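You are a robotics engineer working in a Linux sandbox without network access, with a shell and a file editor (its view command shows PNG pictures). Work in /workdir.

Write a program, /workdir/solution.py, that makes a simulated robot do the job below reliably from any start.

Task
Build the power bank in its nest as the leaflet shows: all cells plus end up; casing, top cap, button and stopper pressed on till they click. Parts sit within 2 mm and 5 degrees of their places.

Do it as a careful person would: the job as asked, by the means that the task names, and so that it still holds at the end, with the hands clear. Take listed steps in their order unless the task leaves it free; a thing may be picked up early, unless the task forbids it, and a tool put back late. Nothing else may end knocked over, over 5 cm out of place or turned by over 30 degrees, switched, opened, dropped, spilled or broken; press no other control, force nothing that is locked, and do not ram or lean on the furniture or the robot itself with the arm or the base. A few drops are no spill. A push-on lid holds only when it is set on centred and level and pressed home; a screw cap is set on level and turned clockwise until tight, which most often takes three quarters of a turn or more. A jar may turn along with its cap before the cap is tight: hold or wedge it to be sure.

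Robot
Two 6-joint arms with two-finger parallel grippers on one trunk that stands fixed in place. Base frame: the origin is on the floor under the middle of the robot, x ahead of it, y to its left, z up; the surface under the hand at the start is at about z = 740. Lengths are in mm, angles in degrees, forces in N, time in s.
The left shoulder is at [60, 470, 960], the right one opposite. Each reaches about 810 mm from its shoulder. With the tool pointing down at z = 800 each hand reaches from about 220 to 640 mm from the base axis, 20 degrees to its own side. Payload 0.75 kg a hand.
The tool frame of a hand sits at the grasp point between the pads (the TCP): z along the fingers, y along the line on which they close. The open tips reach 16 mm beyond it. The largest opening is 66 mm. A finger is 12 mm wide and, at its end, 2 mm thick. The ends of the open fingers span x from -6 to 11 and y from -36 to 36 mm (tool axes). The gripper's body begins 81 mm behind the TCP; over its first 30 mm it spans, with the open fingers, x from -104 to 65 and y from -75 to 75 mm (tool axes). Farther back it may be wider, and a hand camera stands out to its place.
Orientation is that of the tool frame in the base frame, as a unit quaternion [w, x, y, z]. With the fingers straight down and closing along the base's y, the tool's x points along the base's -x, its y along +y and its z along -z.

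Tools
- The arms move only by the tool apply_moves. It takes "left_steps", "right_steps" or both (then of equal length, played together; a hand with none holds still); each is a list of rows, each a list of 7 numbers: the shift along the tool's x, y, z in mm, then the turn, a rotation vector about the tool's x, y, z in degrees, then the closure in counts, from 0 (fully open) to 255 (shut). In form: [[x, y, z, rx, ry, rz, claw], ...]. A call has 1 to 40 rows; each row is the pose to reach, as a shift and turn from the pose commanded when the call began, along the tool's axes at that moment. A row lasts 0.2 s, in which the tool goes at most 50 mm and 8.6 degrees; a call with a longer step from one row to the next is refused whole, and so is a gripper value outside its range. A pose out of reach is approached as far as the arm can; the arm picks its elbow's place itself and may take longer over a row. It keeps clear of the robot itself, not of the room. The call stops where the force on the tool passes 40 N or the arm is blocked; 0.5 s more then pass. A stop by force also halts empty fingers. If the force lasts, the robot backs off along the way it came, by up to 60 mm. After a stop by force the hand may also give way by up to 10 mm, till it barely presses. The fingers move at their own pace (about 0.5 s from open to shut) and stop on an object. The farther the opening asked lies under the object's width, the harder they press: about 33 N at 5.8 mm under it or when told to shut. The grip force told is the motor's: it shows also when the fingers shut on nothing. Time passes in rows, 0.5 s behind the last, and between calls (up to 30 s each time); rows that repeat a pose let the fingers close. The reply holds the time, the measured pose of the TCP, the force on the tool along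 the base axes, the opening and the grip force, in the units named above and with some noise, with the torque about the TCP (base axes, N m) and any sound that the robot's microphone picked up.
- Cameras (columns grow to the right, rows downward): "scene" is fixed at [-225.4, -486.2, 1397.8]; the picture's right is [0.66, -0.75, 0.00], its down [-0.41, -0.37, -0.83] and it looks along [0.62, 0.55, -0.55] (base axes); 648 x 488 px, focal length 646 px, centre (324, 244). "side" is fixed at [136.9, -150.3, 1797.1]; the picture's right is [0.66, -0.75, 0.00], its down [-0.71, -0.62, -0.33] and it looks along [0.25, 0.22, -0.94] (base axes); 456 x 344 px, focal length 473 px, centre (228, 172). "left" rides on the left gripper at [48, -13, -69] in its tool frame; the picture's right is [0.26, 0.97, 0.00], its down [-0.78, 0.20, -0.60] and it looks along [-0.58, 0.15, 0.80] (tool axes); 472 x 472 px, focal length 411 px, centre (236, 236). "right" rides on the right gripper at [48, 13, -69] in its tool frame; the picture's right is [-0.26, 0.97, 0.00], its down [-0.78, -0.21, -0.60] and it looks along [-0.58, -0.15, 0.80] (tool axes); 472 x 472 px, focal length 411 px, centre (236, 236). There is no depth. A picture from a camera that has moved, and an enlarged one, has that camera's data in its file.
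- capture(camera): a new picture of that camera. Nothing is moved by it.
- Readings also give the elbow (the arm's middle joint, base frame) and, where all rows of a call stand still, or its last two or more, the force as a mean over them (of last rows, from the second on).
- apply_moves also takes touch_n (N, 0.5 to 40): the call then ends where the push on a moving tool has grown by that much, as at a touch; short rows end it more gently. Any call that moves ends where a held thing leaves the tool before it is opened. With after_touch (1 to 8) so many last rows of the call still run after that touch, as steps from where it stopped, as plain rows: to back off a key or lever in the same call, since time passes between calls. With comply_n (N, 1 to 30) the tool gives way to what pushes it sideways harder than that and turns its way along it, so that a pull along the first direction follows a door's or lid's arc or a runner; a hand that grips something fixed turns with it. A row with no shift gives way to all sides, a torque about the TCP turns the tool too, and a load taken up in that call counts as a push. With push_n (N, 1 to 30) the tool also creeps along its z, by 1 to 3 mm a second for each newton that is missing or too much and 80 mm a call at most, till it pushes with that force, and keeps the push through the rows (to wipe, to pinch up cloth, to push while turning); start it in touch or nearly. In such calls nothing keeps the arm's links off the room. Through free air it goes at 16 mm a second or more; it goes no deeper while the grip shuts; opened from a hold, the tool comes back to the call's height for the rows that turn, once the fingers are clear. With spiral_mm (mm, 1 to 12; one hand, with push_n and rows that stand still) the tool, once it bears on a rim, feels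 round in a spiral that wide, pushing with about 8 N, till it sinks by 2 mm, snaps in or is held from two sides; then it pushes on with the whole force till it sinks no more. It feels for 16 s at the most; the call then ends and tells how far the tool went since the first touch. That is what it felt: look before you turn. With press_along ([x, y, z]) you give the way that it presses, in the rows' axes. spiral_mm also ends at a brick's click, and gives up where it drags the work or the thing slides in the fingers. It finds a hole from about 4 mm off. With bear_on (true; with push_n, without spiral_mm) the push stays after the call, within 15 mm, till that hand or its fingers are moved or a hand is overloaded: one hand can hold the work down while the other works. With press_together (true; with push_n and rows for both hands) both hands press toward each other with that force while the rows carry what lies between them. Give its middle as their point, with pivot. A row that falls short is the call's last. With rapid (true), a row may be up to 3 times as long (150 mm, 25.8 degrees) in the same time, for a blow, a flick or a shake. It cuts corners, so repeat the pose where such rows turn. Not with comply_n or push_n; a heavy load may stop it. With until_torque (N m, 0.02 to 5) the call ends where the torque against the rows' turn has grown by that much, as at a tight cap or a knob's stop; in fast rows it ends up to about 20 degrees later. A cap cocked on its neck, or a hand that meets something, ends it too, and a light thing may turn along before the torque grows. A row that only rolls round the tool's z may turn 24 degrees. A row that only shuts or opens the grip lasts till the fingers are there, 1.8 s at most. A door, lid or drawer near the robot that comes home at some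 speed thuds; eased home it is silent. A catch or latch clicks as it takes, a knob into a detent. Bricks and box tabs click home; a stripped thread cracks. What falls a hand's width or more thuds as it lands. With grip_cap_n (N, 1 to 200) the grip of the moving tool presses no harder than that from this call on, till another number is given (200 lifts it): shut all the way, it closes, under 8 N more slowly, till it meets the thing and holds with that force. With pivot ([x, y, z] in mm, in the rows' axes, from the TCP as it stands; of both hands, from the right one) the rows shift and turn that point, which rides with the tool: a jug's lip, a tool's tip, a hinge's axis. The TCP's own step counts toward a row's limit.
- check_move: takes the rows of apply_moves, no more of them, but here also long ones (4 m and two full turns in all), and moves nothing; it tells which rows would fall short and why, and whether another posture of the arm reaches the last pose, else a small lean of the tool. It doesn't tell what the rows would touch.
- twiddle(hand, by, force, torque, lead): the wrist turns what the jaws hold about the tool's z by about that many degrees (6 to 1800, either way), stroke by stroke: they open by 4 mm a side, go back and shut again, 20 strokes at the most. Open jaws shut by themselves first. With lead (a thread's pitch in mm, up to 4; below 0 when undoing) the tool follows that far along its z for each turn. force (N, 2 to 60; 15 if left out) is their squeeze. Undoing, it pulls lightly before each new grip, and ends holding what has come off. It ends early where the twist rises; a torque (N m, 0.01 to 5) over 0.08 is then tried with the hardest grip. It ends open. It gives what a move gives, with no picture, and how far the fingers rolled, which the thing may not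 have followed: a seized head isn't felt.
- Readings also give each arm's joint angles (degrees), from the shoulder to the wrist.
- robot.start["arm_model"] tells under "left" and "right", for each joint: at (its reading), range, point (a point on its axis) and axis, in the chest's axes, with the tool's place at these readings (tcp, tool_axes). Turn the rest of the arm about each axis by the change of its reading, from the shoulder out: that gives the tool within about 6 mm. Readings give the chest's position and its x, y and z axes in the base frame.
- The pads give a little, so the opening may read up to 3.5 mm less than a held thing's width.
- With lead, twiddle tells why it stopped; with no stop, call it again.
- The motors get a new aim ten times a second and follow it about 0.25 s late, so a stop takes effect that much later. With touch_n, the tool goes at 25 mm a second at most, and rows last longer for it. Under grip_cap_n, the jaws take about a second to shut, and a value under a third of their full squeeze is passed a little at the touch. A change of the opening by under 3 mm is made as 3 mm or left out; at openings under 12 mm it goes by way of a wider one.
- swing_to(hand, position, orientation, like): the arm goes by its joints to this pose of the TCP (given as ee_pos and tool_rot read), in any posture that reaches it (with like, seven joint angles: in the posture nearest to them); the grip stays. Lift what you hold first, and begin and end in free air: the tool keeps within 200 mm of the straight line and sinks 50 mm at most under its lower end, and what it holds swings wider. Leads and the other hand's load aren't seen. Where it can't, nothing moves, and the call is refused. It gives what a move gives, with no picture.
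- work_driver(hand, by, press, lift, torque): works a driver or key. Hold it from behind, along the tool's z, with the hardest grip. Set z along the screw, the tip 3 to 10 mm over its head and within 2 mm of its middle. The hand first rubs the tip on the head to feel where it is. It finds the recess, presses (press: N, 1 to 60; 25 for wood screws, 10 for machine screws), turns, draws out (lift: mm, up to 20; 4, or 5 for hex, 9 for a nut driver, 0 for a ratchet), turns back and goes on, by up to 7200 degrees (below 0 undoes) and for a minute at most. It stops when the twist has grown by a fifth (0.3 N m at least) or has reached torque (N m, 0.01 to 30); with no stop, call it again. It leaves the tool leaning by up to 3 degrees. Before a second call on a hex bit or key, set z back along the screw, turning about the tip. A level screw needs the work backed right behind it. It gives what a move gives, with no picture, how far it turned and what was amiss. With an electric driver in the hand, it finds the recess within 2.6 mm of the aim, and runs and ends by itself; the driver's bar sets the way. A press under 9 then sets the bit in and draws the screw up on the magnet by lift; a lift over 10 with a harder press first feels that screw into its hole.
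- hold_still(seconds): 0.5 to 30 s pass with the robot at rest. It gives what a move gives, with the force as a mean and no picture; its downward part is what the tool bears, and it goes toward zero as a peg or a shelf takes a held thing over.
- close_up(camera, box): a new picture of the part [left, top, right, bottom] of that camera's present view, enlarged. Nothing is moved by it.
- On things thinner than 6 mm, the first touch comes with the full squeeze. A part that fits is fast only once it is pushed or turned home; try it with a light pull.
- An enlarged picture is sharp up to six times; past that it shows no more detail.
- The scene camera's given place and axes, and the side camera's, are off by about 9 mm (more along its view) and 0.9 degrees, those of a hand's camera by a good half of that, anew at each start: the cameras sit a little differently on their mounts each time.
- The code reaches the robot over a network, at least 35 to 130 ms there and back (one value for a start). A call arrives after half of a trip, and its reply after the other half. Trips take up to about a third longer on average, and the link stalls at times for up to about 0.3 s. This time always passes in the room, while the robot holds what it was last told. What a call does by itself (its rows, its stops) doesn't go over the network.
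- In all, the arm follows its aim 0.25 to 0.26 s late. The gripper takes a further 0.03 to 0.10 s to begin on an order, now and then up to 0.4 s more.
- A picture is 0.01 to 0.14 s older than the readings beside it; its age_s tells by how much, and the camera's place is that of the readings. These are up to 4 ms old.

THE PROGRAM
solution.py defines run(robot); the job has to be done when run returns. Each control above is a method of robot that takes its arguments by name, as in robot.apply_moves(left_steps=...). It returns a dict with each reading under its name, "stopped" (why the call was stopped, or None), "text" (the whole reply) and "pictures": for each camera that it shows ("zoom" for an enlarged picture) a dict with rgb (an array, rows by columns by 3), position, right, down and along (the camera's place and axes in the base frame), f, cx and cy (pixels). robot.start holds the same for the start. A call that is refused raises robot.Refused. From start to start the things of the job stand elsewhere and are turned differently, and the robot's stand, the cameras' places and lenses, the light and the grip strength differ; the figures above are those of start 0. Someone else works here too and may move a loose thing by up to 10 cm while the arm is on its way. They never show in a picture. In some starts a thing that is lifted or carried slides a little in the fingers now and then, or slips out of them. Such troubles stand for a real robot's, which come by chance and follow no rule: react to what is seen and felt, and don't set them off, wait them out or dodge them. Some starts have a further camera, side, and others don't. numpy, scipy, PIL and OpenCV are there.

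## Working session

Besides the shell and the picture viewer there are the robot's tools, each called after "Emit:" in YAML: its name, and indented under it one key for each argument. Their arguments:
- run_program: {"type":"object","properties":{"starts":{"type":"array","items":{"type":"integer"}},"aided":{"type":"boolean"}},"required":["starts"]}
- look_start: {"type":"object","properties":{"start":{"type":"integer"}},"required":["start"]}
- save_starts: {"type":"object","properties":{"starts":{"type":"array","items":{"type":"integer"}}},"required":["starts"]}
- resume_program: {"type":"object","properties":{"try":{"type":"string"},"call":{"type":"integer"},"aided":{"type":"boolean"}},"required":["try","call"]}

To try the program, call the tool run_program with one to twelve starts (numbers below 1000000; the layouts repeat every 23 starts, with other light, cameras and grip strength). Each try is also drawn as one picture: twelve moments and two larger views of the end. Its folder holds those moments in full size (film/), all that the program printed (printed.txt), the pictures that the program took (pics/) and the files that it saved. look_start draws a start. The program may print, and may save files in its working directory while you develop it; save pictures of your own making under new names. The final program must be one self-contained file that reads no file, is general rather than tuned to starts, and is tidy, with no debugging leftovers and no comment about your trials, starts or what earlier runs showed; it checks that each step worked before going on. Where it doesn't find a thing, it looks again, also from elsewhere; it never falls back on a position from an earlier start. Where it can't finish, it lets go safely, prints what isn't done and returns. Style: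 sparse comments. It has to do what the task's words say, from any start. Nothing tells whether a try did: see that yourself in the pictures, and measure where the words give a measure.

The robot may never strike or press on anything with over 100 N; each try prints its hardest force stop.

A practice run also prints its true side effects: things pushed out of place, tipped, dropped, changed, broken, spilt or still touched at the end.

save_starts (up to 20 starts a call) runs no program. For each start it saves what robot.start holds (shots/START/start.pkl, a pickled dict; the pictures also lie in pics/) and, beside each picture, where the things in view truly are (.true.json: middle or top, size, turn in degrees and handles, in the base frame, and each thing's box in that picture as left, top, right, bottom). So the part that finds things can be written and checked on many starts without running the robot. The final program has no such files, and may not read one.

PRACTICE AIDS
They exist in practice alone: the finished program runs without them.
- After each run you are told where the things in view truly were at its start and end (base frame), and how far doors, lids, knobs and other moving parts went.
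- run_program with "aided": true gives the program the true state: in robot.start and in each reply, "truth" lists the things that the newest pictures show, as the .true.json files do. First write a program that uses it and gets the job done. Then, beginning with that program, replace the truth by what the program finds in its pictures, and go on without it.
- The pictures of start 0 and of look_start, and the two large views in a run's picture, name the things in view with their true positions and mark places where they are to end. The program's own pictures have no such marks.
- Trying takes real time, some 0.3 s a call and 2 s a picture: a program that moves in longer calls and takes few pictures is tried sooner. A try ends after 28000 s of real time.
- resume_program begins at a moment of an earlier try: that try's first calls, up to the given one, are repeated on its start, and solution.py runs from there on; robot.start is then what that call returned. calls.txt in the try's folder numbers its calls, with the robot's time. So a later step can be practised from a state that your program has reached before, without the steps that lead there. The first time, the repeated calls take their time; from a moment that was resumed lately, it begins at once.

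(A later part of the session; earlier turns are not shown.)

View /workdir/tmp/m1.png

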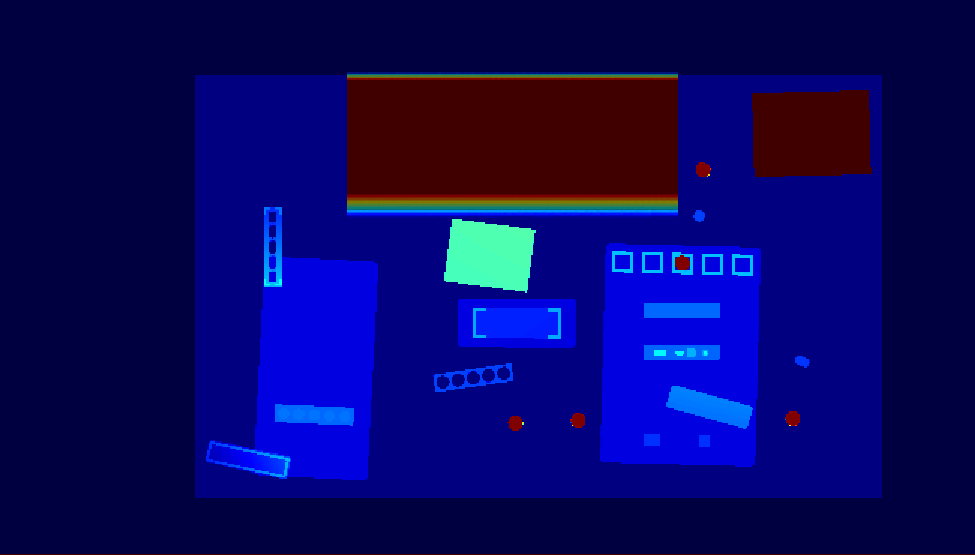

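```bash
cd /workdir; ls; wc -l src/*.py; ls dev
```

```text
__pycache__
dev
pics
runs
shots
solution.py
src
src_v1
src_v2
src_v3
src_v4
src_v5
start0
tmp
   106 src/a_head.py
    89 src/b_mesh.py
   144 src/c_parts.py
   223 src/d_vision.py
    38 src/e_kin.py
   119 src/f_arm.py
    80 src/g_calib.py
   336 src/h_find.py
   274 src/i_plan.py
   188 src/j_rig.py
   306 src/k_job.py
   820 src/l_work.py
  2723 total
P.json
P2.json
RESUME
all.sh
b.sh
base0.py
build.sh
bundle.py
crop.py
dry.py
ed.py
fing.py
fits.py
guard.py
hooks.py
lay.py
lay2.py
lib.py
mem.py
models.py
mon.sh
mont.py
rect.py
replay.py
rstat.py
seg.sh
show.py
sim.py
st.py
stock.py
sum.sh
t1.py
t10.py
t11.py
t12.py
t13.py
t14.py
t15.py
t16.py
t17.py
t18.py
t19.py
t2.py
t20.py
t21.py
t22.py
t23.py
t24.py
t25.py
t26.py
t27.py
t28.py
t29.py
t3.py
t30.py
t31.py
t32.py
t33.py
t34.py
t35.py
t36.py
t37.py
t38.py
t39.py
t4.py
t40.py
t41.py
t42.py
t43.py
t44.py
t45.py
t5.py
t50.py
t51.py
t52.py
t53.py
t54.py
t55.py
t6.py
t7.py
t8.py
t8b.py
t8c.py
t9.py
tries.py
v.py
v2.py
why.py
why2.py
x10.py
x11.py
x12.py
x13.py
x14.py
x15.py
x20.py
x30.py
x5.py
x6.py
x7.py
x8.py
x9.py
xlib.py
```

```bash
cd /workdir; cat src/a_head.py src/b_mesh.py src/c_parts.py
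```

```text
"""Builds the power bank in its nest with two arms, guided by the hand cameras.

Lengths are in mm, angles in degrees unless named otherwise; poses are 4x4 matrices.
"""
import collections
import contextlib
import functools
import itertools

import cv2
import numpy as np
from scipy.spatial.transform import Rotation

cv2.setNumThreads(1)

TABLE = 740.0
EX, EY, EZ = np.eye(3)
DOWN = np.diag([-1.0, 1.0, -1.0])


class Trouble(Exception):
    """A step that did not work out."""


class Lost(Trouble):
    """A thing is not where it was thought to be."""


# ---------------------------------------------------------------- geometry

def norm(v):
    return np.linalg.norm(v, axis=-1)


def unit(v):
    v = np.asarray(v, float)
    return v / np.maximum(norm(v), 1e-12)[..., None]


def rot(v):
    return Rotation.from_rotvec(np.array(v, float), degrees=True).as_matrix()


def rotvec(R):
    return Rotation.from_matrix(R).as_rotvec(degrees=True)


def about(axis, degrees):
    a = np.radians(degrees)
    i, j = (axis + 1) % 3, (axis + 2) % 3
    R = np.zeros(np.shape(a) + (3, 3))
    R[..., axis, axis] = 1
    R[..., i, i] = R[..., j, j] = np.cos(a)
    R[..., j, i], R[..., i, j] = np.sin(a), -np.sin(a)
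    return R


def angle(a, b):
    return np.degrees(np.arccos(np.clip(np.sum(unit(a) * unit(b), -1), -1, 1)))


def turn_onto(a, b):
    """The smallest rotation that takes direction a to direction b."""
    axis = np.cross(a, b)
    if norm(axis) < 1e-9:
        axis = np.cross(a, EX if abs(unit(a)[0]) < 0.9 else EY)
    return rot(unit(axis) * angle(a, b))


def pose(p=(0, 0, 0), R=np.eye(3)):
    p, R = np.asarray(p, float), np.asarray(R, float)
    T = np.zeros(np.broadcast_shapes(p.shape[:-1], R.shape[:-2]) + (4, 4))
    T[..., :3, :3], T[..., :3, 3], T[..., 3, 3] = R, p, 1
    return T


def inv(T):
    Rt = np.swapaxes(T[..., :3, :3], -1, -2)
    return pose(-(Rt @ T[..., :3, 3:])[..., 0], Rt)


def apply(T, X):
    return np.asarray(X, float) @ np.swapaxes(T[..., :3, :3], -1, -2) + (T[:3, 3] if T.ndim == 2 else T[..., None, :3, 3])


def shifted(T, d):
    return pose(T[..., :3, 3] + np.asarray(d, float), T[..., :3, :3])


def nudged(T, d):
    """T shifted by d[:3] and turned about its own origin by d[3:], both in base axes."""
    return pose(T[:3, 3] + d[:3], rot(d[3:]) @ T[:3, :3])


def gap(A, B):
    """The nudge that takes B to A."""
    return np.r_[A[:3, 3] - B[:3, 3], rotvec(A[:3, :3] @ B[:3, :3].T)]


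def spread(shift, turn, axes=np.eye(3)):
    """Covariance of a nudge from its standard deviations along the given axes."""
    C = np.zeros((6, 6))
    C[:3, :3] = axes @ np.diag(np.square(shift) * np.ones(3)) @ axes.T
    C[3:, 3:] = axes @ np.diag(np.square(turn) * np.ones(3)) @ axes.T
    return C


# ---------------------------------------------------------------- shapes

PAINT = {
    'black': (45, 45, 48), 'hole': (30, 30, 31), 'base': (55, 57, 64), 'white': (175, 175, 165),
    'silver': (170, 172, 175), 'grey': (118, 122, 126), 'ink': (60, 62, 66), 'table': (85, 122, 148),
    'green': (30, 115, 55), 'pcb': (34, 96, 58), 'yellow': (170, 128, 22), 'orange': (180, 88, 30),
    'red': (155, 42, 38), 'blue': (30, 58, 122), 'purple': (92, 42, 128), 'finger': (30, 30, 31),
}
TONES = np.array(list(PAINT.values()), float)


def outline(length, width, z, radius=0.0, x=0.0, y=0.0, steps=4):
    """A level loop: a rectangle, its corners rounded if a radius is given."""
    points = []
    for k, (sx, sy) in enumerate(((1, 1), (-1, 1), (-1, -1), (1, -1))):
        for a in np.radians(90 * k + (np.linspace(0, 90, steps + 1) if radius else np.zeros(1))):
            points.append((x + sx * (length / 2 - radius) + radius * np.cos(a),
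                           y + sy * (width / 2 - radius) + radius * np.sin(a), z))
    return np.array(points)


def circle(diameter, z, x=0.0, y=0.0, n=24):
    a = np.arange(n) * 2 * np.pi / n
    return np.c_[x + diameter / 2 * np.cos(a), y + diameter / 2 * np.sin(a), np.full(n, z)]


def square_round(x0, x1, width, z, x, n=24):
    """A rectangle as a loop that pairs point for point with a circle about x."""
    d = circle(2, 0, n=n)[:, :2]
    d /= np.abs(d).max(1, keepdims=True)
    return np.c_[x + d[:, 0] * np.where(d[:, 0] > 0, x1 - x, x - x0), d[:, 1] * width / 2, np.full(n, z)]


def patch(loop, paint):
    return [(loop[0], loop[i], loop[i + 1], paint) for i in range(1, len(loop) - 1)]


def loft(loops, paint, ends=True):
    """Skin over loops that run up the outside and down the inside; paint is one name or one per band."""
    paints = [paint] * (len(loops) + 1) if isinstance(paint, str) else paint
    faces = patch(loops[0][::-1], paints[0]) + patch(loops[-1], paints[-1]) if ends else []
    for a, b, colour in zip(loops, loops[1:], paints[1:]):
        for i in range(len(a)):
            faces += [(a[i - 1], a[i], b[i], colour), (a[i - 1], b[i], b[i - 1], colour)]
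    return faces


def block(length, width, z0, z1, paint, x=0.0, y=0.0, radius=0.0):
    return loft([outline(length, width, z, radius, x, y) for z in (z0, z1)], paint)


class Mesh:
    """Painted triangles and the edges between them that can show in a picture."""

    def __init__(self, faces):
        tri = np.array([f[:3] for f in faces])
        normal = np.cross(tri[:, 1] - tri[:, 0], tri[:, 2] - tri[:, 0])
        keep = norm(normal) > 1e-9
        self.tri, self.normal = tri[keep], unit(normal[keep])
        self.paint = np.array([list(PAINT).index(f[3]) for f in faces])[keep]
        self.lo, self.hi = self.tri.min((0, 1)), self.tri.max((0, 1))
        keys = [[tuple(v) for v in t] for t in np.round(self.tri, 3).tolist()]
        sides = {}
        for i, t in enumerate(keys):
            for k in range(3):
                sides.setdefault(tuple(sorted((t[k - 1], t[k]))), []).append((i, k))
        edges = []
        for users in sides.values():
            (i, k), j = users[0], users[-1][0]
            cos = self.normal[i] @ self.normal[j]
            alike = i != j and self.paint[i] == self.paint[j]
            if not (alike and cos > 0.9999):
                edges.append((i, j, k, not (alike and cos > 0.85)))
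        i, j, k, sharp = np.array(edges).T
        self.ends = np.stack([self.tri[i, k - 1], self.tri[i, k]], 1)
        self.beside, self.sharp = np.c_[i, j], sharp > 0

    def skin(self):
        """Points all over the surface, close enough to leave no gap in a height map."""
        points = []
        for tri in self.tri:
            a, b, c = np.roll(tri, -np.argmin(norm(np.roll(tri, -1, 0) - np.roll(tri, -2, 0))), 0)
            s = np.linspace(0, 1, int(max(norm(b - a), norm(c - a)) / 1.2) + 2)[:, None, None]
            t = np.linspace(0, 1, int(norm(c - b) / 1.2) + 2)[:, None]
            points.append((a + s * (b - a + t * (c - b))).reshape(-1, 3))
        points = np.concatenate(points)
        return points[np.unique(np.floor(points / 0.9) @ (1, 2 ** 12, 2 ** 24), return_index=True)[1]]

# ---------------------------------------------------------------- the parts
# Each part's origin is the middle of its underside, with x along its length.

CORNERS = list(itertools.product((-1, 1), repeat=2))
PITCH = 20.45


def nest_shape():
    faces = block(155.5, 63.5, -10, -4, 'base', radius=5) + block(117.4, 38.8, -4, 0, 'white')
    for sx, sy in CORNERS:
        faces += loft([circle(7.1, z, sx * 71, sy * 25, 16) for z in (-4, -3.3)], 'silver')
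        faces += block(17.1, 3, 0, 8.7, 'white', sx * 50.15, sy * 17.9) + block(3, 15.4, 0, 8.7, 'white', sx * 57.2, sy * 8.7)
    for sx, paint in ((1, 'green'), (-1, 'yellow')):
        faces += patch(outline(44.3, 8.3, -3.9, 0, sx * 30, -25.9), paint)
    return faces


def bottom_shape():
    return loft([outline(*loop) for loop in (
        (109, 27.6, 0, 3), (110, 28.6, 0.5, 3.5), (110, 28.6, 4, 3.5), (106.8, 25, 4, 1.5), (106.8, 25, 11, 1.5),
        (104.4, 22.6, 11, 0.1), (104.4, 22.6, 4, 0.1))], 'black')


def green_shape():
    faces = block(103.45, 21.66, 0, 1.6, 'pcb')
    for k in range(-2, 3):
        faces += loft([circle(12.9, z, k * PITCH) for z in (1.6, 2.4)], 'silver')
    return faces


def bored(length, width, height, bore, paint):
    faces = loft([outline(length, width, z) for z in (0, height)], paint, ends=False)
    for k in range(-2, 3):
        x = k * PITCH
        x0, x1 = -length / 2 if k == -2 else x - PITCH / 2, length / 2 if k == 2 else x + PITCH / 2
        faces += loft([square_round(x0, x1, width, height, x), circle(bore, height, x), circle(bore, 0, x),
                       square_round(x0, x1, width, 0, x)], paint, ends=False)
    return faces


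def cell_shape():
    body = loft([circle(d, z, n=32) for d, z in ((15, 0), (18, 1.5), (18, 62.9), (15, 64.4))], 'purple')
    return (body + patch(circle(14, -0.05)[::-1], 'silver') + patch(circle(14.95, 64.45), 'white')
            + loft([circle(7.9, z) for z in (64.4, 65)], 'silver'))


def orange_shape():
    faces = bored(103.2, 21.7, 8.85, 19.6, 'orange')
    faces += loft([outline(*loop) for loop in ((103.2, 21.7, 8.85), (103.2, 21.7, 10.25), (96.9, 11.6, 10.25),
                                               (96.9, 11.6, 8.85), (103.2, 21.7, 8.85))], 'orange', ends=False)
    for sx, sy in CORNERS:
        faces += block(7.5, 1.1, 10.25, 15, 'orange', sx * 47.85, sy * 10.3)
        faces += block(1.1, 7.2, 10.25, 15, 'orange', sx * 51.05, sy * 7.25)
    return faces


def board_shape():
    return (block(99.6, 18.3, 0, 1.3, 'blue') + block(13.8, 6.35, 1.3, 10.7, 'silver', -28)
            + patch(outline(12, 4.55, 10.75, 0, -28), 'hole') + block(9, 3.8, 1.3, 10.6, 'silver', -2, radius=1.85)
            + block(10, 10, 1.3, 6.2, 'ink', 13, radius=2) + block(6, 6, 1.3, 5, 'silver', 32)
            + loft([circle(3.5, z, 32, n=12) for z in (5, 11)], 'hole'))


def casing_shape():
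    loops = [outline(110, 28.4, z, 2, steps=2) for z in (0, 82)] + [outline(107.85, 26.25, z, 0.9, steps=2) for z in (82, 0)]
    return loft(loops + loops[:1], 'grey', ends=False)


def top_shape():
    faces = loft([outline(*loop) for loop in ((106.9, 24.9, 0, 1.5), (106.9, 24.9, 5.2, 1.5), (110.5, 29, 5.2, 3.5),
                                              (110.5, 29, 9.5, 3.5), (109.5, 28, 10, 3))], 'black')
    for x, length, width, radius in ((-28, 14.7, 7.4, 1), (32, 8.75, 8.75, 1), (-2, 10.8, 5.1, 2.5)):
        faces += loft([outline(length, width, 10.05, radius, x),
                       outline(length - 2.8, width - 2.8, 10.05, max(radius - 1.4, 0.05), x)], 'silver', ends=False)
    for x in (9, 13, 17, 21):
        faces += patch(circle(2, 10.05, x, n=8), 'silver')
    return faces


def button_shape():
    return loft([circle(d, z) for d, z in ((3.2, 0), (5.75, 1.3), (5.75, 4.85), (11.8, 4.85), (12.8, 5.35), (12.8, 11.5),
                                           (11.8, 12))], 'green')


def stopper_shape():
    return (loft([outline(9.2, 1.7, 0), outline(11.8, 4.3, 1.3), outline(11.8, 4.3, 5.2)], 'yellow')
            + loft([outline(*loop) for loop in ((16.1, 9.1, 5.2, 2.5), (17.1, 10.1, 5.7, 3), (17.1, 10.1, 11.5, 3),
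                                                (16.1, 9.1, 12, 2.5))], 'yellow'))


def cell_mat_shape():
    faces = block(205, 290, 0, 6, 'white', radius=6)
    for k in range(-2, 3):
        faces += loft([outline(size, size, z, 0, 40 * k, 122) for size, z in ((26, 6), (26, 20), (21, 20), (21, 6))], 'white')
    return faces + block(20, 13, 6, 11, 'white', -35, -114) + block(13, 13, 6, 11, 'white', 35, -114)


def leaflet_shape():
    return loft([outline(440, 193, 0, 0, 0, 86.5), outline(440, 10, 265, 0, 0, 130)], 'white')


# Cuts through a finger in the tool frame: z, the span in x, and its inner and outer face from the pad.
FINGER_SECTIONS = np.array([(-57, -17, 24, 6, 25), (-50, -25, 32, 5.6, 25), (-40, -24, 32, 4.8, 24.5),
                            (-33, -19.5, 24, 4.2, 23), (-27, -16.4, 18, 3.7, 21), (16, -1.5, 8.6, 0, 1.2)])


def finger_shape(side):
    return loft([outline(x1 - x0, outer - inner, z, 0, (x0 + x1) / 2, side * (outer + inner) / 2)
                 for z, x0, x1, inner, outer in FINGER_SECTIONS], 'finger')


SHAPES = {name: Mesh(faces) for name, faces in {
    'nest': nest_shape(), 'bottom cap': bottom_shape(), 'green plate': green_shape(),
    'black holder': bored(103.4, 21.7, 12, 20, 'black'), 'cell': cell_shape(), 'orange holder': orange_shape(),
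    'red plate': block(99.6, 18.3, 0, 1.6, 'red') + patch(outline(90, 5.3, 1.7), 'silver'), 'board': board_shape(),
    'casing': casing_shape(), 'top cap': top_shape(), 'stopper': stopper_shape(), 'button': button_shape(),
    'cell mat': cell_mat_shape(), 'narrow mat': block(150, 290, 0, 6, 'white', radius=6), 'leaflet': leaflet_shape(),
    'box': block(154, 110, 0, 95, 'white', 0, 45), 'riser': block(84, 8, -7, -0.5, 'white'),
}.items()}
FINGERS = {side: Mesh(finger_shape(side)) for side in (-1, 1)}

UPRIGHT, OVER, ON_SIDE = np.eye(3), about(0, 180), about(0, 90)
HALF_TURN = about(2, 180)


class Kind:
    """A kind of part: its colour, the ways it can lie (with how likely each is), and what turns leave it the same."""

    def __init__(self, colour, rests=(), twins=(HALF_TURN,), count=1, is_round=False):
        self.colour, self.rests, self.count, self.is_round = colour, [(UPRIGHT, 1.0), *rests], count, is_round
        self.twins = [UPRIGHT, *twins]


KINDS = {
    'bottom cap': Kind('black'), 'green plate': Kind('green'), 'black holder': Kind('black'),
    'cell': Kind('purple', [(ON_SIDE, 1.0), (about(0, 45), 0.9)], (), 5, True),
    'orange holder': Kind('orange'), 'red plate': Kind('red'), 'board': Kind('blue', twins=()),
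    'casing': Kind('grey', [(ON_SIDE, 1.0)], (HALF_TURN, OVER, OVER @ HALF_TURN)), 'top cap': Kind('black', twins=()),
    'stopper': Kind('yellow', [(OVER, 1.0), (ON_SIDE, 0.95), (about(0, 62), 0.95)]),
    'button': Kind('green', [(OVER, 1.0), (ON_SIDE, 0.95), (about(0, 55), 0.95)], (), 1, True),
}
THIN, SMALL = ('green plate', 'red plate'), ('button', 'stopper')
PLATES = (*THIN, 'board')
```

```bash
cd /workdir; cat src/i_plan.py src/k_job.py
```

```text
# ---------------------------------------------------------------- grasps and room for the hand

REACH = 596.0
TIP = np.array([3.5, 0.0, 16.0])


def box_points(x, y, z, pitch):
    axes = [np.linspace(lo, hi, int(np.ceil((hi - lo) / pitch)) + 1) for lo, hi in (x, y, z)]
    X = np.array(list(itertools.product(*axes)))
    return X[((X == X.min(0)) | (X == X.max(0))).any(1)]


def finger_points(depths, pitch):
    points = []
    for z in depths:
        x0, x1, inner, outer = (np.interp(z, FINGER_SECTIONS[:, 0], column) for column in FINGER_SECTIONS.T[1:])
        points += [box_points((x0, x1), side, (z, z), pitch) for side in ((inner, outer), (-outer - 1e-3, -inner - 1e-3))]
    return np.concatenate(points)


FINGER_ENDS, FINGER_ROOTS = finger_points((16, 11, 5, -2, -10, -19), 7), finger_points((-30, -44, -57), 20)
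HAND_BODY = np.concatenate([box_points(*box, 22) for box in (
    ((-22, 35), (-78, 78), (-97, -68)), ((45, 69), (-27, 27), (-89, -67)), ((-112, -55), (-25, 25), (-141, -99)),
    ((-33, 33), (-33, 33), (-210, -120)))])


# Balls (centre and radius, in the tool frame) that hold the hand; the forearm's are added between elbow and wrist.
HAND_BALLS = np.array([(3, -30, 0, 22), (3, 30, 0, 22), (3, -38, -38, 32), (3, 38, -38, 32), (6, -55, -83, 38), (6, 55, -83, 38),
                       (6, 0, -90, 42), (57, 0, -78, 30), (-83, 0, -120, 44), (0, 0, -150, 50)], float)
BALL_RADII = np.r_[HAND_BALLS[:, 3], np.full(6, 58.0)]


def balls(arm, q):
    T, points, _ = chain(arm.shoulder, q)
    share = np.linspace(0, 1, 6)[:, None]
    return np.concatenate([apply(T, HAND_BALLS[:, :3]), points[..., 2:3, :] * share + points[..., 3:4, :] * (1 - share)], -2)


def between_arms(arm, q, other):
    """The room left between an arm at joint angles q and the other arm as it stands."""
    distance = norm(balls(arm, q)[..., None, :] - balls(other, other.q))
    return (distance - BALL_RADII - BALL_RADII[:, None]).min((-1, -2))


def opened(points, opening):
    return points + np.sign(points[:, 1:2] + 1e-6) * EY * opening / 2


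def disc(radius):
    return cv2.getStructuringElement(cv2.MORPH_ELLIPSE, (2 * radius + 1,) * 2)


class Room:
    """Height maps of what the hand has to keep off: a tight one for the fingertips, a wide one for the rest."""

    def __init__(self, heights, for_tips=None):
        self.tight = cv2.dilate(heights if for_tips is None else for_tips, disc(1))
        self.wide = cv2.dilate(heights, disc(5))

    @staticmethod
    def over(heights, T, points):
        if T.size > 16 * 1500:
            return np.concatenate([Room.over(heights, some, points) for some in np.array_split(T, len(T) // 1000 + 1)])
        X = apply(T.astype(np.float32), points.astype(np.float32))
        return (X[..., 2] - heights[cell_of(X)]).min(-1)

    def for_tips(self, T, opening):
        return self.over(self.tight, T, opened(FINGER_ENDS, opening))

    def for_hand(self, T, opening):
        return self.over(self.wide, T, np.r_[opened(FINGER_ROOTS, opening), HAND_BODY])


def strain(q):
    """A cost for joint angles near the arm's limits; infinite beyond them."""
    reach = np.sqrt(UPPER ** 2 + FOREARM ** 2 + 2 * UPPER * FOREARM * np.cos(np.radians(q[..., 2] - UPPER_LEAN)))
    spare = np.minimum(q - LOWER_LIMIT, UPPER_LIMIT - q)[..., [0, 1, 3, 4, 5]].min(-1)
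    cost = (np.maximum(reach - 560, 0) / 36) ** 2 + (np.maximum(20 - spare, 0) / 15) ** 2 + (q[..., 3] / 90) ** 2
    return np.where((reach < REACH) & (spare > 4) & (q[..., 2] < UPPER_LIMIT[2] - 8), cost, np.inf)


class Grasp:
    """The tool's pose T in the part's frame, the width between the fingers, and how little this grasp is liked."""

    def __init__(self, point, R, bite, width, cost, last=True):
        self.T, self.width, self.cost, self.last = pose(point - R @ (TIP - bite * EZ), R), width, cost, last


# The tool points down and closes along y; a lean about y brings the camera over the part if it is positive.
FACINGS = (DOWN, HALF_TURN @ DOWN)
LEANS = np.arange(-45, 46, 5.0)
# For the long parts: the width, and how far over the underside the fingertips end, in order of liking.
HOLDS = {'bottom cap': (25, (5, 6.5)), 'green plate': (21.7, (-2.2, -3.4, 0.4)), 'black holder': (21.7, (4, 6.5)),
         'orange holder': (21.7, (2.5, 5)), 'red plate': (18.3, (-2, -3, 0.4)),
         'top cap': (29, (3.5, 5.2)), 'casing': (28.4, (64,))}


@functools.cache
def grasps_of(kind):
    grasps = []
    if kind in HOLDS:
        width, feet = HOLDS[kind]
        for facing, lean, along, (rank, foot) in itertools.product(FACINGS, LEANS, (0, -12, 12, -26, 26, -38, 38), enumerate(feet)):
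            point = np.array([along, 0, foot + 5 * abs(np.sin(np.radians(lean)))])
            cost = 0.5 * ((lean - 15) / 35) ** 2 + (along / 22) ** 2 + 0.6 * rank
            cost += (kind in THIN and foot > 0) * (4 + (lean / 20) ** 2)
            grasps.append(Grasp(point, facing @ about(1, lean), 0, width, cost))
    if kind == 'board':
        # The board is held by one of its sockets.
        for facing, lean, (along, width, cost) in itertools.product(FACINGS, LEANS, ((-3, 3.8, 0), (-28, 6.35, 0.8))):
            point = np.array([along, 0, 2.6 + 5 * abs(np.sin(np.radians(lean)))])
            grasps.append(Grasp(point, facing @ about(1, lean), 0, width, cost + 0.5 * ((lean - 15) / 35) ** 2))
    if kind == 'casing':
        # A lying casing is pinched by a short wall, with one finger in its mouth.
        for end, side, facing, (slope, bite) in itertools.product(
                (UPRIGHT, OVER), (-1, 1), FACINGS, ((40, 5.0), (44, 4.2), (49, 3.4), (55, 2.6))):
            for way in (-1, 1):
                R = end @ about(0, way * slope) @ about(2, 90) @ facing
                point = (0, 0, 41) + end @ (54.5 * side, 7.0 * way, 41 - bite)
                grasps.append(Grasp(point, R, 0, 1.1, (5 - bite) / 2, last=False))
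    if kind == 'cell':
        for lean, (height, cost) in itertools.product(np.arange(-135, 136, 5.0), ((48, 0), (58, 0.4), (38, 0.5), (16, 1))):
            grasps.append(Grasp(height * EZ, DOWN @ about(1, lean), 3.5, 18, cost + 0.3 * ((lean - 10) / 45) ** 2 * (abs(lean) < 60)))
    if kind in SMALL:
        ways = [(0, 12.8)] if kind == 'button' else [(0, 10.1), (90, 17.1)]
        for (turn, width), lean, bite in itertools.product(ways, np.arange(-180, 180, 7.5), (2.0, 0.3, -1.2)):
            cost = 0.3 * min(((lean - 10) / 45) ** 2, 1.5) + 0.5 * (2 - bite) + turn / 60
            grasps.append(Grasp(8.6 * EZ, about(2, turn) @ DOWN @ about(1, lean), bite, width, cost))
    return grasps


def twins_of(kind, T):
    """The poses in which a part looks as it does at T and stands the same way up."""
    if not KINDS[kind].is_round:
        return [T @ pose(R=twin) for twin in KINDS[kind].twins if twin[2, 2] > 0]
    if abs(T[2, 2]) > 0.95:
        return list(T @ pose(R=about(2, np.arange(0, 360, 15))))
    level = unit(np.cross(EZ, T[:3, 2]))
    return [pose(T[:3, 3], np.c_[np.cross(y, T[:3, 2]), y, T[:3, 2]]) for y in (level, -level)]


# A part that no square grasp reaches is taken askew (roll, yaw); it lines up with the fingers as they close.
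SQUARE = [(0, 0)]
ASKEW = list(itertools.product((0, -7, 7, -14, 14), (0, -10, 10, -20, 20, -30, 30, -42, 42)))
GAPES = (14, 7)


def skewed(T, roll, yaw):
    pinch = apply(T, TIP[None])[..., 0, :]
    turn = rot(yaw * EZ) @ rot((roll * unit(np.cross(T[..., :3, 1], EZ))).reshape(-1, 3)).reshape(T[..., :3, :3].shape)
    R = turn @ T[..., :3, :3]
    return pose(pinch - R @ TIP + abs(roll) / 7 * EZ, R)


def rate_tool(arm, T, widths, room):
    """The cost of gripping that width at each tool pose, and how far the fingers may open there."""
    cost = np.where((T[..., 2, 2] < -0.45) & (np.abs(T[..., 2, 1]) < 0.45), 8 * T[..., 2, 1] ** 2, np.inf)
    opening, live = np.zeros(cost.shape), np.isfinite(cost)
    if live.any():
        cost[live] += strain(arm.joints(T[live]))
    for failed in arm.shunned:
        cost += 2.5 * (norm(T[..., :3, 3] - failed[:3, 3]) < 20) * (np.sum(T[..., :3, :3] * failed[:3, :3], (-1, -2)) > 2.94)
    for width in np.unique(widths):
        live = np.isfinite(cost) & (widths == width)
        if not live.any():
            continue
        at = T[live]
        back = shifted(at, -22 * at[:, :3, 2])
        hand = np.minimum(room.for_hand(at, width + GAPES[0]), room.for_hand(back, width + GAPES[0]))
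        extra = np.where((hand > 3) & np.isfinite(strain(arm.joints(back))), np.maximum(14 - hand, 0) / 10, np.inf)
        gape, free = np.zeros(len(at)), np.isfinite(extra)
        free[free] = room.for_tips(at[free], width + 2) > 0.3
        for wide in GAPES[::-1]:
            free[free] = np.minimum(room.for_tips(at[free], width + wide), room.for_tips(back[free], width + wide)) > 0.3
            gape[free] = wide
        cost[live] += extra + np.select([gape == GAPES[0], gape > 0], [0, 0.8], np.inf)
        opening[live] = width + gape
    return cost, opening


class Station:
    """A place where a part is or could be put, given by its equivalent poses."""

    def __init__(self, poses, toll=0.0, skews=SQUARE):
        self.ways, self.toll = list(itertools.product(poses, skews)), toll


def swing_toll(mesh, P, T, yaw, room):
    """The cost of what a part at P runs into as it turns to line up with the fingers at the tool poses T."""
    pinch, points = apply(T, TIP[None])[:, 0], box_points(*zip(mesh.lo, mesh.hi), 15)
    swung = np.array([pose(pinch - pinch @ R.T, R) @ P for R in about(2, (yaw / 2, yaw))])
    tight, wide = (-room.over(heights, swung, points).min(0) for heights in (room.tight, room.wide))
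    return np.where(tight > 24, np.inf, 0.1 * np.maximum(wide, 0))


def rate_stations(arms, kind, grasps, stations, room):
    """Notes in each station the best of its ways for each choice of arm and grasp, with cost and opening."""
    ways = [way for station in stations for way in station.ways]
    if len(stations) > 1 and len(ways) * len(grasps) > 60000:
        for some in (stations[::2], stations[1::2]):
            rate_stations(arms, kind, grasps, some, room)
        return
    T = np.array([P for P, _ in ways])[:, None] @ np.array([grasp.T for grasp in grasps])
    widths = np.tile([grasp.width for grasp in grasps], (len(ways), 1)).astype(float)
    toll = np.tile([grasp.cost / 2 for grasp in grasps], (len(ways), 1))
    for k, (P, (roll, yaw)) in enumerate(ways):
        if yaw and SHAPES[kind].hi[0] > 45:
            toll[k] += swing_toll(SHAPES[kind], P, T[k], yaw, room)
        if roll or yaw:
            T[k], widths[k] = skewed(T[k], roll, yaw), widths[k] + abs(yaw) / 2 * (widths[k] > 5)
            toll[k] += (0.5 + (roll / 9) ** 2 + (yaw / 18) ** 2) * (2 if kind in SMALL else 1)
    cost, opening = (np.concatenate(x, 1) for x in zip(*(rate_tool(arm, T, widths, room) for arm in arms)))
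    cost += np.tile(toll, len(arms))
    first = 0
    for station in stations:
        own = cost[first:first + len(station.ways)]
        station.cost, station.way = own.min(0) + station.toll, own.argmin(0)
        station.opening = opening[first + station.way, np.arange(cost.shape[1])]
        first += len(station.ways)


TRANSFER = 2.5


def cheapest_route(start, between, goal, direct=True):
    """The cost and the legs (from, to, choice of arm and grasp) of the best way to the goal."""
    stations = [start, *between, goal]
    cost = np.array([station.cost for station in stations])
    total, routes = np.r_[0, np.full(len(stations) - 1, np.inf)], [[] for _ in stations]
    for turn in range(4):
        holding = total[:-1, None] + cost[:-1]
        if turn:
            holding[0] = np.inf
        arriving = holding.min(0) + cost + TRANSFER
        if not (turn or direct):
            arriving[-1] = np.inf
        before = list(routes)
        for k in np.flatnonzero(arriving.min(1) < total - 1e-6):
            choice = arriving[k].argmin()
            source = holding[:, choice].argmin()
            total[k], routes[k] = arriving[k, choice], before[source] + [(stations[source], stations[k], choice)]
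    return total[-1], routes[-1]


def free_spots(heights, area, radius, near, most):
    """Points (x, y, z) with level ground for that radius all round, the nearest first."""
    kernel = disc(int(radius / GRID))
    level = (cv2.dilate(heights, kernel) - cv2.erode(heights, kernel) < 0.5) & (heights < TABLE + 7)
    level &= cv2.erode(area.astype(np.uint8), kernel) > 0
    cells = np.argwhere(level[::4, ::4]) * 4
    X = np.c_[ORIGIN + GRID * cells, heights[tuple(cells.T)]]
    spots = []
    while len(X) and len(spots) < most:
        spots.append(X[np.argmin(norm(X[:, :2] - near))])
        X = X[norm(X - spots[-1]) > 45 + 96 * len(spots) / most]
    return spots


def stations_at(kind, spots, heights):
    """All ways in which a part can lie clear of other things at those spots."""
    mesh, stations = SHAPES[kind], []
    margins, points = [cv2.dilate(heights, disc(radius)) for radius in (5, 9)], box_points(*zip(mesh.lo, mesh.hi), 15)
    rests = [ON_SIDE, OVER] if kind in SMALL else {'casing': [about(0, -90)], 'cell': [ON_SIDE]}.get(kind, [])
    for spot, rest in itertools.product(spots, [UPRIGHT, *rests]):
        period = 360 if abs(rest[2, 2]) < 0.5 else 1 if KINDS[kind].is_round else 360 // len(twins_of(kind, ALONE))
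        toll = 1.0 * (rest is UPRIGHT and kind in SMALL) + 0.5 * (rest is not UPRIGHT)
        for yaw in range(0, period, 15):
            T = resting(mesh, about(2, yaw) @ rest, *spot)
            clear, roomy = (margin[cell_of(apply(T, points))].max() < spot[2] + 0.5 for margin in margins)
            if clear:
                stations.append(Station(twins_of(kind, T), toll + 0.7 * (not roomy)))
    return stations


# ---------------------------------------------------------------- keeping track of the table

SURVEY = np.array([(250, 430, 0), (430, 430, 0), (440, 270, 0), (420, 100, -15), (250, 50, 0), (250, 240, 0)])
SURVEY_SHIFTS = [(0, 0, 0), (25, 40, 18), (-15, -20, -18), (10, 70, -10)]
LEAST_SCORE, GOOD_SCORE = 0.26, 0.5
STAND = 846.0  # the height of the robot's own stand, along the near edge of the maps


def orbit(arm, target, distances, slants, headings=(-180, 180), count=4000):
    """Random tool poses in which the camera looks at the target, from within those ranges."""
    rng = np.random.default_rng(count)
    distance, slant, heading, roll, u, v = (rng.uniform(*span, count) for span in (
        distances, slants, headings, (-180, 180), (-8, 8), (-20, 3)))
    R = about(2, heading) @ about(1, 180 - slant)
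    return pose(target - distance[:, None] * R[..., 2], R @ about(2, roll) @ about(0, v) @ about(1, u)) @ inv(arm.lens())


def box_of(mesh, T):
    return apply(T, list(itertools.product(*zip(mesh.lo, mesh.hi))))


def bearing(v):
    return np.degrees(np.arctan2(v[..., 1], v[..., 0]))


def unspun(kind, T, like):
    """T, for a round part turned about its axis to be most like the other pose."""
    return pose(T[:3, 3], turn_onto(like[:3, 2], T[:3, 2]) @ like[:3, :3]) if kind in KINDS and KINDS[kind].is_round else T
< truncated lines 305-308 >
....kind and norm(a.middle() - b.middle()) < 8 and (
        a.kind in SMALL or norm(np.ptp(box_of(*a.body()), axis=0) - np.ptp(box_of(*b.body()), axis=0)) < 16)


class Table:
    """What is known of the things on the table, and the looking that keeps it so."""

    def __init__(self, robot):
        self.rig = Rig(robot)
        self.arms = self.rig.arms
        self.furniture, self.loose, self.built, self.missed = [], [], [], []
        self.fixed = np.full(EXTENT, TABLE, np.float32)
        self.nest, self.sweeps = None, 0

    def heights(self, without=()):
        return np.maximum(self.fixed, height_map([thing.body() for thing in self.loose + self.built if thing not in without]))

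    def room(self, without=()):
        return Room(self.heights(without))

    def around(self, X, without=()):
        """Bodies near the point X that may hide others."""
        things = [thing for thing in self.loose + self.built + self.furniture if thing.kind in (*KINDS, 'nest', 'cell mat')]
        bodies = [thing.body() for thing in things if thing not in without and norm(thing.middle() - X) < 75 + max(thing.mesh.hi)]
        return bodies + [(arm.load.mesh, arm.tool() @ arm.grasp) for arm in self.arms if arm.load and arm.load not in without]

    def hiding(self, things, shots):
        hands = [body for arm in self.arms if any(shot.arm is not arm for shot in shots) for body in arm.fingers()]
        return self.around(things[0].middle(), things) + hands

    def other(self, arm):
        return self.arms[arm is self.arms[0]]

    def high(self, arm, x, y, yaw):
        return arm.joints(reachable(arm, pose((x, y * arm.side, 990), about(2, yaw * arm.side) @ DOWN)))

    def park(self, arm, room):
        arm.opening = arm.opening if arm.load else 66
        home = self.high(arm, *SURVEY[0])
        if np.abs(arm.q - home).max() > 6:
            self.rig.follow({arm: self.rig.course(arm, home, room)})

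    def travel(self, arm, q, room=None):
        """Takes the arm to the joint angles q, and first parks the other if that is in the way."""
        room, other = room or self.room(), self.other(arm)
        path = self.rig.course(arm, q, room)
        if between_arms(arm, path, other).min() < 90:
            self.park(other, room)
        self.rig.follow({arm: path}, wait=1)

    def sweep(self):
        """Pictures of the whole table from above; the arms take turns over its middle."""
        stops, shots = SURVEY + SURVEY_SHIFTS[self.sweeps % len(SURVEY_SHIFTS)], []
        self.sweeps += 1
        for k in range(len(stops)):
            goals = {arm: self.high(arm, *stops[(k + lag) % len(stops)]) for arm, lag in zip(self.arms, (0, len(stops) // 2))}
            for arm in self.arms * (k == 0):
                arm.opening = 66
                self.travel(arm, goals[arm])
            if k:
                self.rig.follow({arm: subdivided(arm.q, [q], 42) for arm, q in goals.items()}, wait=1)
            shots += [self.rig.shot(arm) for arm in self.arms]
        return shots

    def viewpoints(self, arm, T, X, room, share=0.99):
        """Joint angles for those tool poses T that leave the hand room and give its camera a free view of the points X."""
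        q = arm.joints(T)
        good = (strain(q) < 2) & (T[:, 0, 3] > 200) & (T[:, 2, 2] < -0.4)
        T, q = T[good], q[good]
        camera = T @ arm.lens()
        u = arm.camera.pixels(apply(inv(camera), X))
        at = np.clip(u.astype(int), 0, arm.camera.size - 1)
        shown = arm.camera.inside(u, 12) & (self.windows[arm][at[..., 1], at[..., 0]] > 0)
        line = X + np.linspace(0.12, 1, 16)[:, None, None, None] * (camera[:, None, :3, 3] - X)
        shown &= np.all(line[..., 2] > room.tight[cell_of(line)], 0)
        good = shown.mean(1) >= share
        if good.any():
            good[good] = room.over(room.wide, T[good], np.r_[opened(np.r_[FINGER_ENDS, FINGER_ROOTS], 66), HAND_BODY]) > 20
        return q[good]

    def calibrate(self, shots):
        """Finds the nest and learns each arm's errors from looking at it from several sides."""
        fits = [(shot, fit) for shot in shots if (fit := sight_nest(shot))]
        if not fits:
            raise Trouble('the nest is not in sight')
        nest = Thing('nest', levelled(max(fits, key=lambda f: f[1].score)[1].T, TABLE + 10))
        sightings = [Sighting(shot, nest, fit) for shot, fit in fits if norm(gap(fit.T, nest.T)[:2]) < 70]
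        anchor = {nest: (nest.T, spread((100, 100, 0.2), (0.05, 0.05, 20)))}
        calibrate(self.arms, sightings, anchor)
        for shot in shots:
            shot.place()
        backdrop = [(thing.mesh, shifted(thing.T, -20 * EX)) for thing in find_furniture(Evidence(shots, nest))]
        self.fixed = height_map(backdrop, TABLE + 95)
        room = Room(self.fixed, height_map(backdrop))
        for arm in self.arms:
            q = self.viewpoints(arm, orbit(arm, nest.T[:3, 3], (200, 330), (0, 50), count=9000), box_of(*nest.body()), room, 0.7)
            seen = 0
            for _ in range(9):
                if seen == 5 or not len(q):
                    break
                J = arm.sway(q, np.tile(nest.T[:3, 3], (len(q), 1))) / np.sqrt(np.diag(MODEL_ERROR))[:, None]
                gain = np.linalg.slogdet(J @ arm.doubt @ np.swapaxes(J, 1, 2) + np.eye(6))[1]
                best = q[np.argmax(gain - np.abs(q - arm.q).max(1) / 150)]
                q = q[np.abs(q - best).max(1) > 20]
                self.travel(arm, best, room)
                shots.append(self.rig.shot(arm))
                fit = sight_nest(shots[-1], nest)
                if fit:
                    sightings.append(Sighting(shots[-1], nest, fit))
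                    calibrate(self.arms, sightings, anchor)
                    seen += sightings[-1].misfit < 40
            if seen < 3:
                raise Trouble('the nest could not be seen well enough')
        for shot in shots:
            shot.place()
        return nest

    def survey(self):
        """Looks the table over; the first time this also calibrates the arms and finds the furniture."""
        shots = self.sweep()
        first = not self.nest
        if first:
            self.windows = {shot.arm: 1 - shot.cover(shot.fingers(), margin=4) for shot in shots[:2]}
            nest = self.calibrate(shots)
            evidence = Evidence(shots, nest)
            evidence.furniture = self.furniture = [nest] + find_furniture(evidence)
            self.nest, self.area = nest, work_area(evidence)
            self.fixed = height_map([thing.body() for thing in self.furniture])
            self.fixed[0] = STAND
        self.take_stock(shots)
        for thing in self.loose:
            if first and thing.kind in PLATES and abs(thing.T[2, 3] - TABLE - 13) < 3:
                thing.T = levelled(thing.T, TABLE + 13)
                self.fixed = np.maximum(self.fixed, height_map([(SHAPES['riser'], thing.T)]))

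    def take_stock(self, shots):
        """Finds all parts that are not built in yet."""
        wanted = collections.Counter({name: kind.count for name, kind in KINDS.items()})
        wanted -= collections.Counter(thing.kind for thing in self.built)
        evidence = Evidence(shots, self.nest, self.furniture, self.built)
        ground, plates = np.minimum(self.fixed, TABLE + 6), [name for name in wanted if name in PLATES]
        found = find_parts(evidence, wanted, self.area, ground) + find_parts(evidence, plates, self.area, ground, 7)
        if self.built:
            stack = height_map([thing.body() for thing in self.built])
            found += find_parts(evidence, wanted, cv2.dilate(stack, disc(8)) > TABLE, np.full(EXTENT, stack.max()))
        for thing in self.loose:
            fit = self.refit(thing, best_shots(shots, *thing.body(), 4), spread(1.5, 1))
            found.append((0.14 if fit.points < 30 else 0.9 * fit.score * (fit.score > 0.35), thing))
        found = [(worth * 0.6 ** self.misses(thing), thing) for worth, thing in found]
        self.loose = [next((old for old in self.loose if same_place(old, thing)), thing)
                      for thing in choose_parts(found, wanted, self.built)]

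    def misses(self, thing):
        """How often this thing was looked for here in vain."""
        return sum(same_place(thing, missed) for missed in self.missed)

    def lose(self, thing):
        self.loose.remove(thing)
        self.missed.append(thing)
        raise Lost('the %s is not where it was' % thing.kind)

    def refit(self, thing, shots, cov, T=None):
        T = thing.T if T is None else T
        fit = fit_part(shots, thing.mesh, T, cov, self.hiding([thing], shots))
        fit.T = unspun(thing.kind, fit.T, T)
        return fit

    def locate(self, thing, shots, cov, T=None):
        """A refit that also copes with the thing being much farther off than expected."""
        near, far = (self.refit(thing, shots, cov * k, T) for k in (1, 12))
        if max(near.score, far.score) < GOOD_SCORE and thing.mesh.hi[0] > 45 and thing in self.loose:
            slid = [self.refit(thing, shots, cov * 6, near.T @ pose((x, 0, 0))) for x in (-45, -30, -15, 15, 30, 45)]
            far = max([far] + [fit for fit in slid if fit.score > GOOD_SCORE], key=lambda fit: fit.score)
        return self.refit(thing, shots, cov, far.T) if far.score > near.score + 0.07 else near

    def close_look(self, X, slants, heading=None, unlike=(), distances=(145, 230)):
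        """An enlarged shot of the points X, looking along that heading or unlike those shots; None if there is no view."""
        heights, target, options = self.heights(), X.mean(0), []
        room = Room(heights, np.where(norm(GRID_POINTS - target[:2]) < norm(X - target).max() + 3, TABLE, heights))
        headings = (-180, 180) if heading is None else (heading - 40, heading + 40)
        for arm in self.arms:
            q = self.viewpoints(arm, orbit(arm, target, distances, slants, headings), X, room, 0.85)
            sight = target - (arm.tool(q) @ arm.lens())[:, :3, 3]
            cost = norm(sight) / 100 + strain(q) / 2 + np.abs(q - arm.q).max(1) / 80
            for shot in unlike:
                cost += np.maximum(60 - angle(sight, target - shot.T[:3, 3]), 0) / 10
            options += [(cost.min(), arm, q[cost.argmin()])] if len(q) else []
        if options:
            _, arm, q = min(options, key=lambda option: option[0])
            arm.opening = 66
            self.travel(arm, q)
            return self.rig.shot(arm, target + 1.35 * (X - target))

    def examine(self, thing):
        """Finds out from near which way up and round a part lies, where the survey cannot tell."""
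        if thing.kind in SMALL:
            self.examine_small(thing)
        elif thing.kind == 'casing':
            self.examine_casing(thing)
        elif thing.kind == 'cell' and abs(thing.T[2, 2]) < 0.95:
            self.examine_cell(thing)
        elif thing.kind == 'cell':
            thing.T, thing.polarity = max((thing.T, thing.turned(OVER)), key=lambda T: T[2, 2]), 1.2
        thing.examined = True

    def examine_small(self, thing):
        X, shots = thing.middle() + 9 * np.array(list(itertools.product((-1, 1), (-1, 1), (-0.4, 1)))), []
        for _ in range(2):
            shots.append(self.close_look(X, (38, 60), unlike=shots) or self.close_look(X, (0, 38), unlike=shots))
            if not shots[-1]:
                raise Trouble('the %s cannot be looked at' % thing.kind)
        kind, others = KINDS[thing.kind], self.hiding([thing], shots)
        alike = [shot.cover([self.nest.body()], kind.colour, 6) | shot.cover(
            [t.body() for t in self.loose + self.built if t is not thing and KINDS[t.kind].colour == kind.colour], margin=12)
            for shot in shots]

        def worth(T):
            return np.mean([outline_match(shot, thing, T, others, mask) for shot, mask in zip(shots, alike)])

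        guesses = []
        for rest, _ in kind.rests:
            yaws = range(0, 360 if abs(rest[2, 2]) < 0.9 else 1 if kind.is_round else 180, 20)
            poses = [pose(thing.middle(), about(2, yaw) @ rest) @ inv(centred(thing.mesh)) for yaw in yaws]
            guesses += sorted(poses, key=worth)[-3:]
        fits = [fit_part(shots, thing.mesh, T, spread(1.5, 7), others, count=200, rounds=6) for T in guesses]
        score, T = max(((fit.score * worth(fit.T) ** 2, fit.T) for fit in fits), key=lambda pair: pair[0])
        if score < 0.12 / (1 + self.misses(thing)):
            self.lose(thing)
        for up in (EZ, -EZ):
            if angle(T[:3, 2], up) < 12:
                T = pose(apply(T, (0, 0, 6)), turn_onto(T[:3, 2], up) @ T[:3, :3]) @ pose((0, 0, -6))
        thing.T = T

    def examine_casing(self, thing):
        poses = [thing.turned(twin) for twin in KINDS['casing'].twins]
        thing.T = max(poses, key=lambda T: T[0, 1] - 2 * T[2, 1] + T[2, 2])
        X = apply(thing.T, [(x, -14.2, z) for x in (-40, 40) for z in (15, 67)])
        shot = self.close_look(X, (0, 35)) if thing.T[2, 1] < -0.5 else self.close_look(X, (35, 62), bearing(thing.T[:3, 1]))
        if shot:
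            thing.T = self.refit(thing, [shot], spread((3, 3, 1), (1, 1, 2))).T
            if label_ink(shot, thing.turned(about(1, 180))) > 1.2 * label_ink(shot, thing.T):
                thing.T = thing.turned(about(1, 180))

    def examine_cell(self, thing):
        for T in sorted((thing.T, thing.turned(OVER)), key=lambda T: -T[2, 2]) * 2:
            shot = self.close_look(apply(T, circle(20, 66, n=8) + 3 * EZ), (35, 62), bearing(-T[:3, 2]))
            if shot:
                thing.T = self.refit(thing, [shot], spread(2, 2)).T
                self.check_poles(thing, [shot])
            if thing.polarity > 1.2:
                return

    def check_poles(self, thing, shots):
        """Turns a cell's pose end for end if the shots, with all seen before, say so; tells whether it did."""
        if thing.kind == 'cell' and thing.polarity < 3:
            thing.polarity += plus_sign(shots, thing, self.hiding([thing], shots))
        swapped = thing.polarity < 0
        if swapped:
            thing.T, thing.polarity = thing.turned(about(1, 180)), -thing.polarity
        return swapped

    def audit(self):
        """Looks whether the parts built in are still there, and strikes off those that are not."""
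        X, shots = np.concatenate([box_of(*thing.body()) for thing in self.built]), []
        front = bearing(self.nest.T[:3, 1])
        for heading in (front - 35, front + 35):
            shots += filter(None, [self.close_look(X, (25, 55), heading, distances=(220, 340))])
        for thing in self.built[::-1]:
            fit = self.refit(thing, shots, spread((2, 2, 1), (1, 1, 1.5)))
            if fit.points > 150 and fit.score < 0.2:
                self.built = [t for t in self.built if t is not thing and t.step.base != thing.kind]
            elif thing.kind != 'cell':
                break
```

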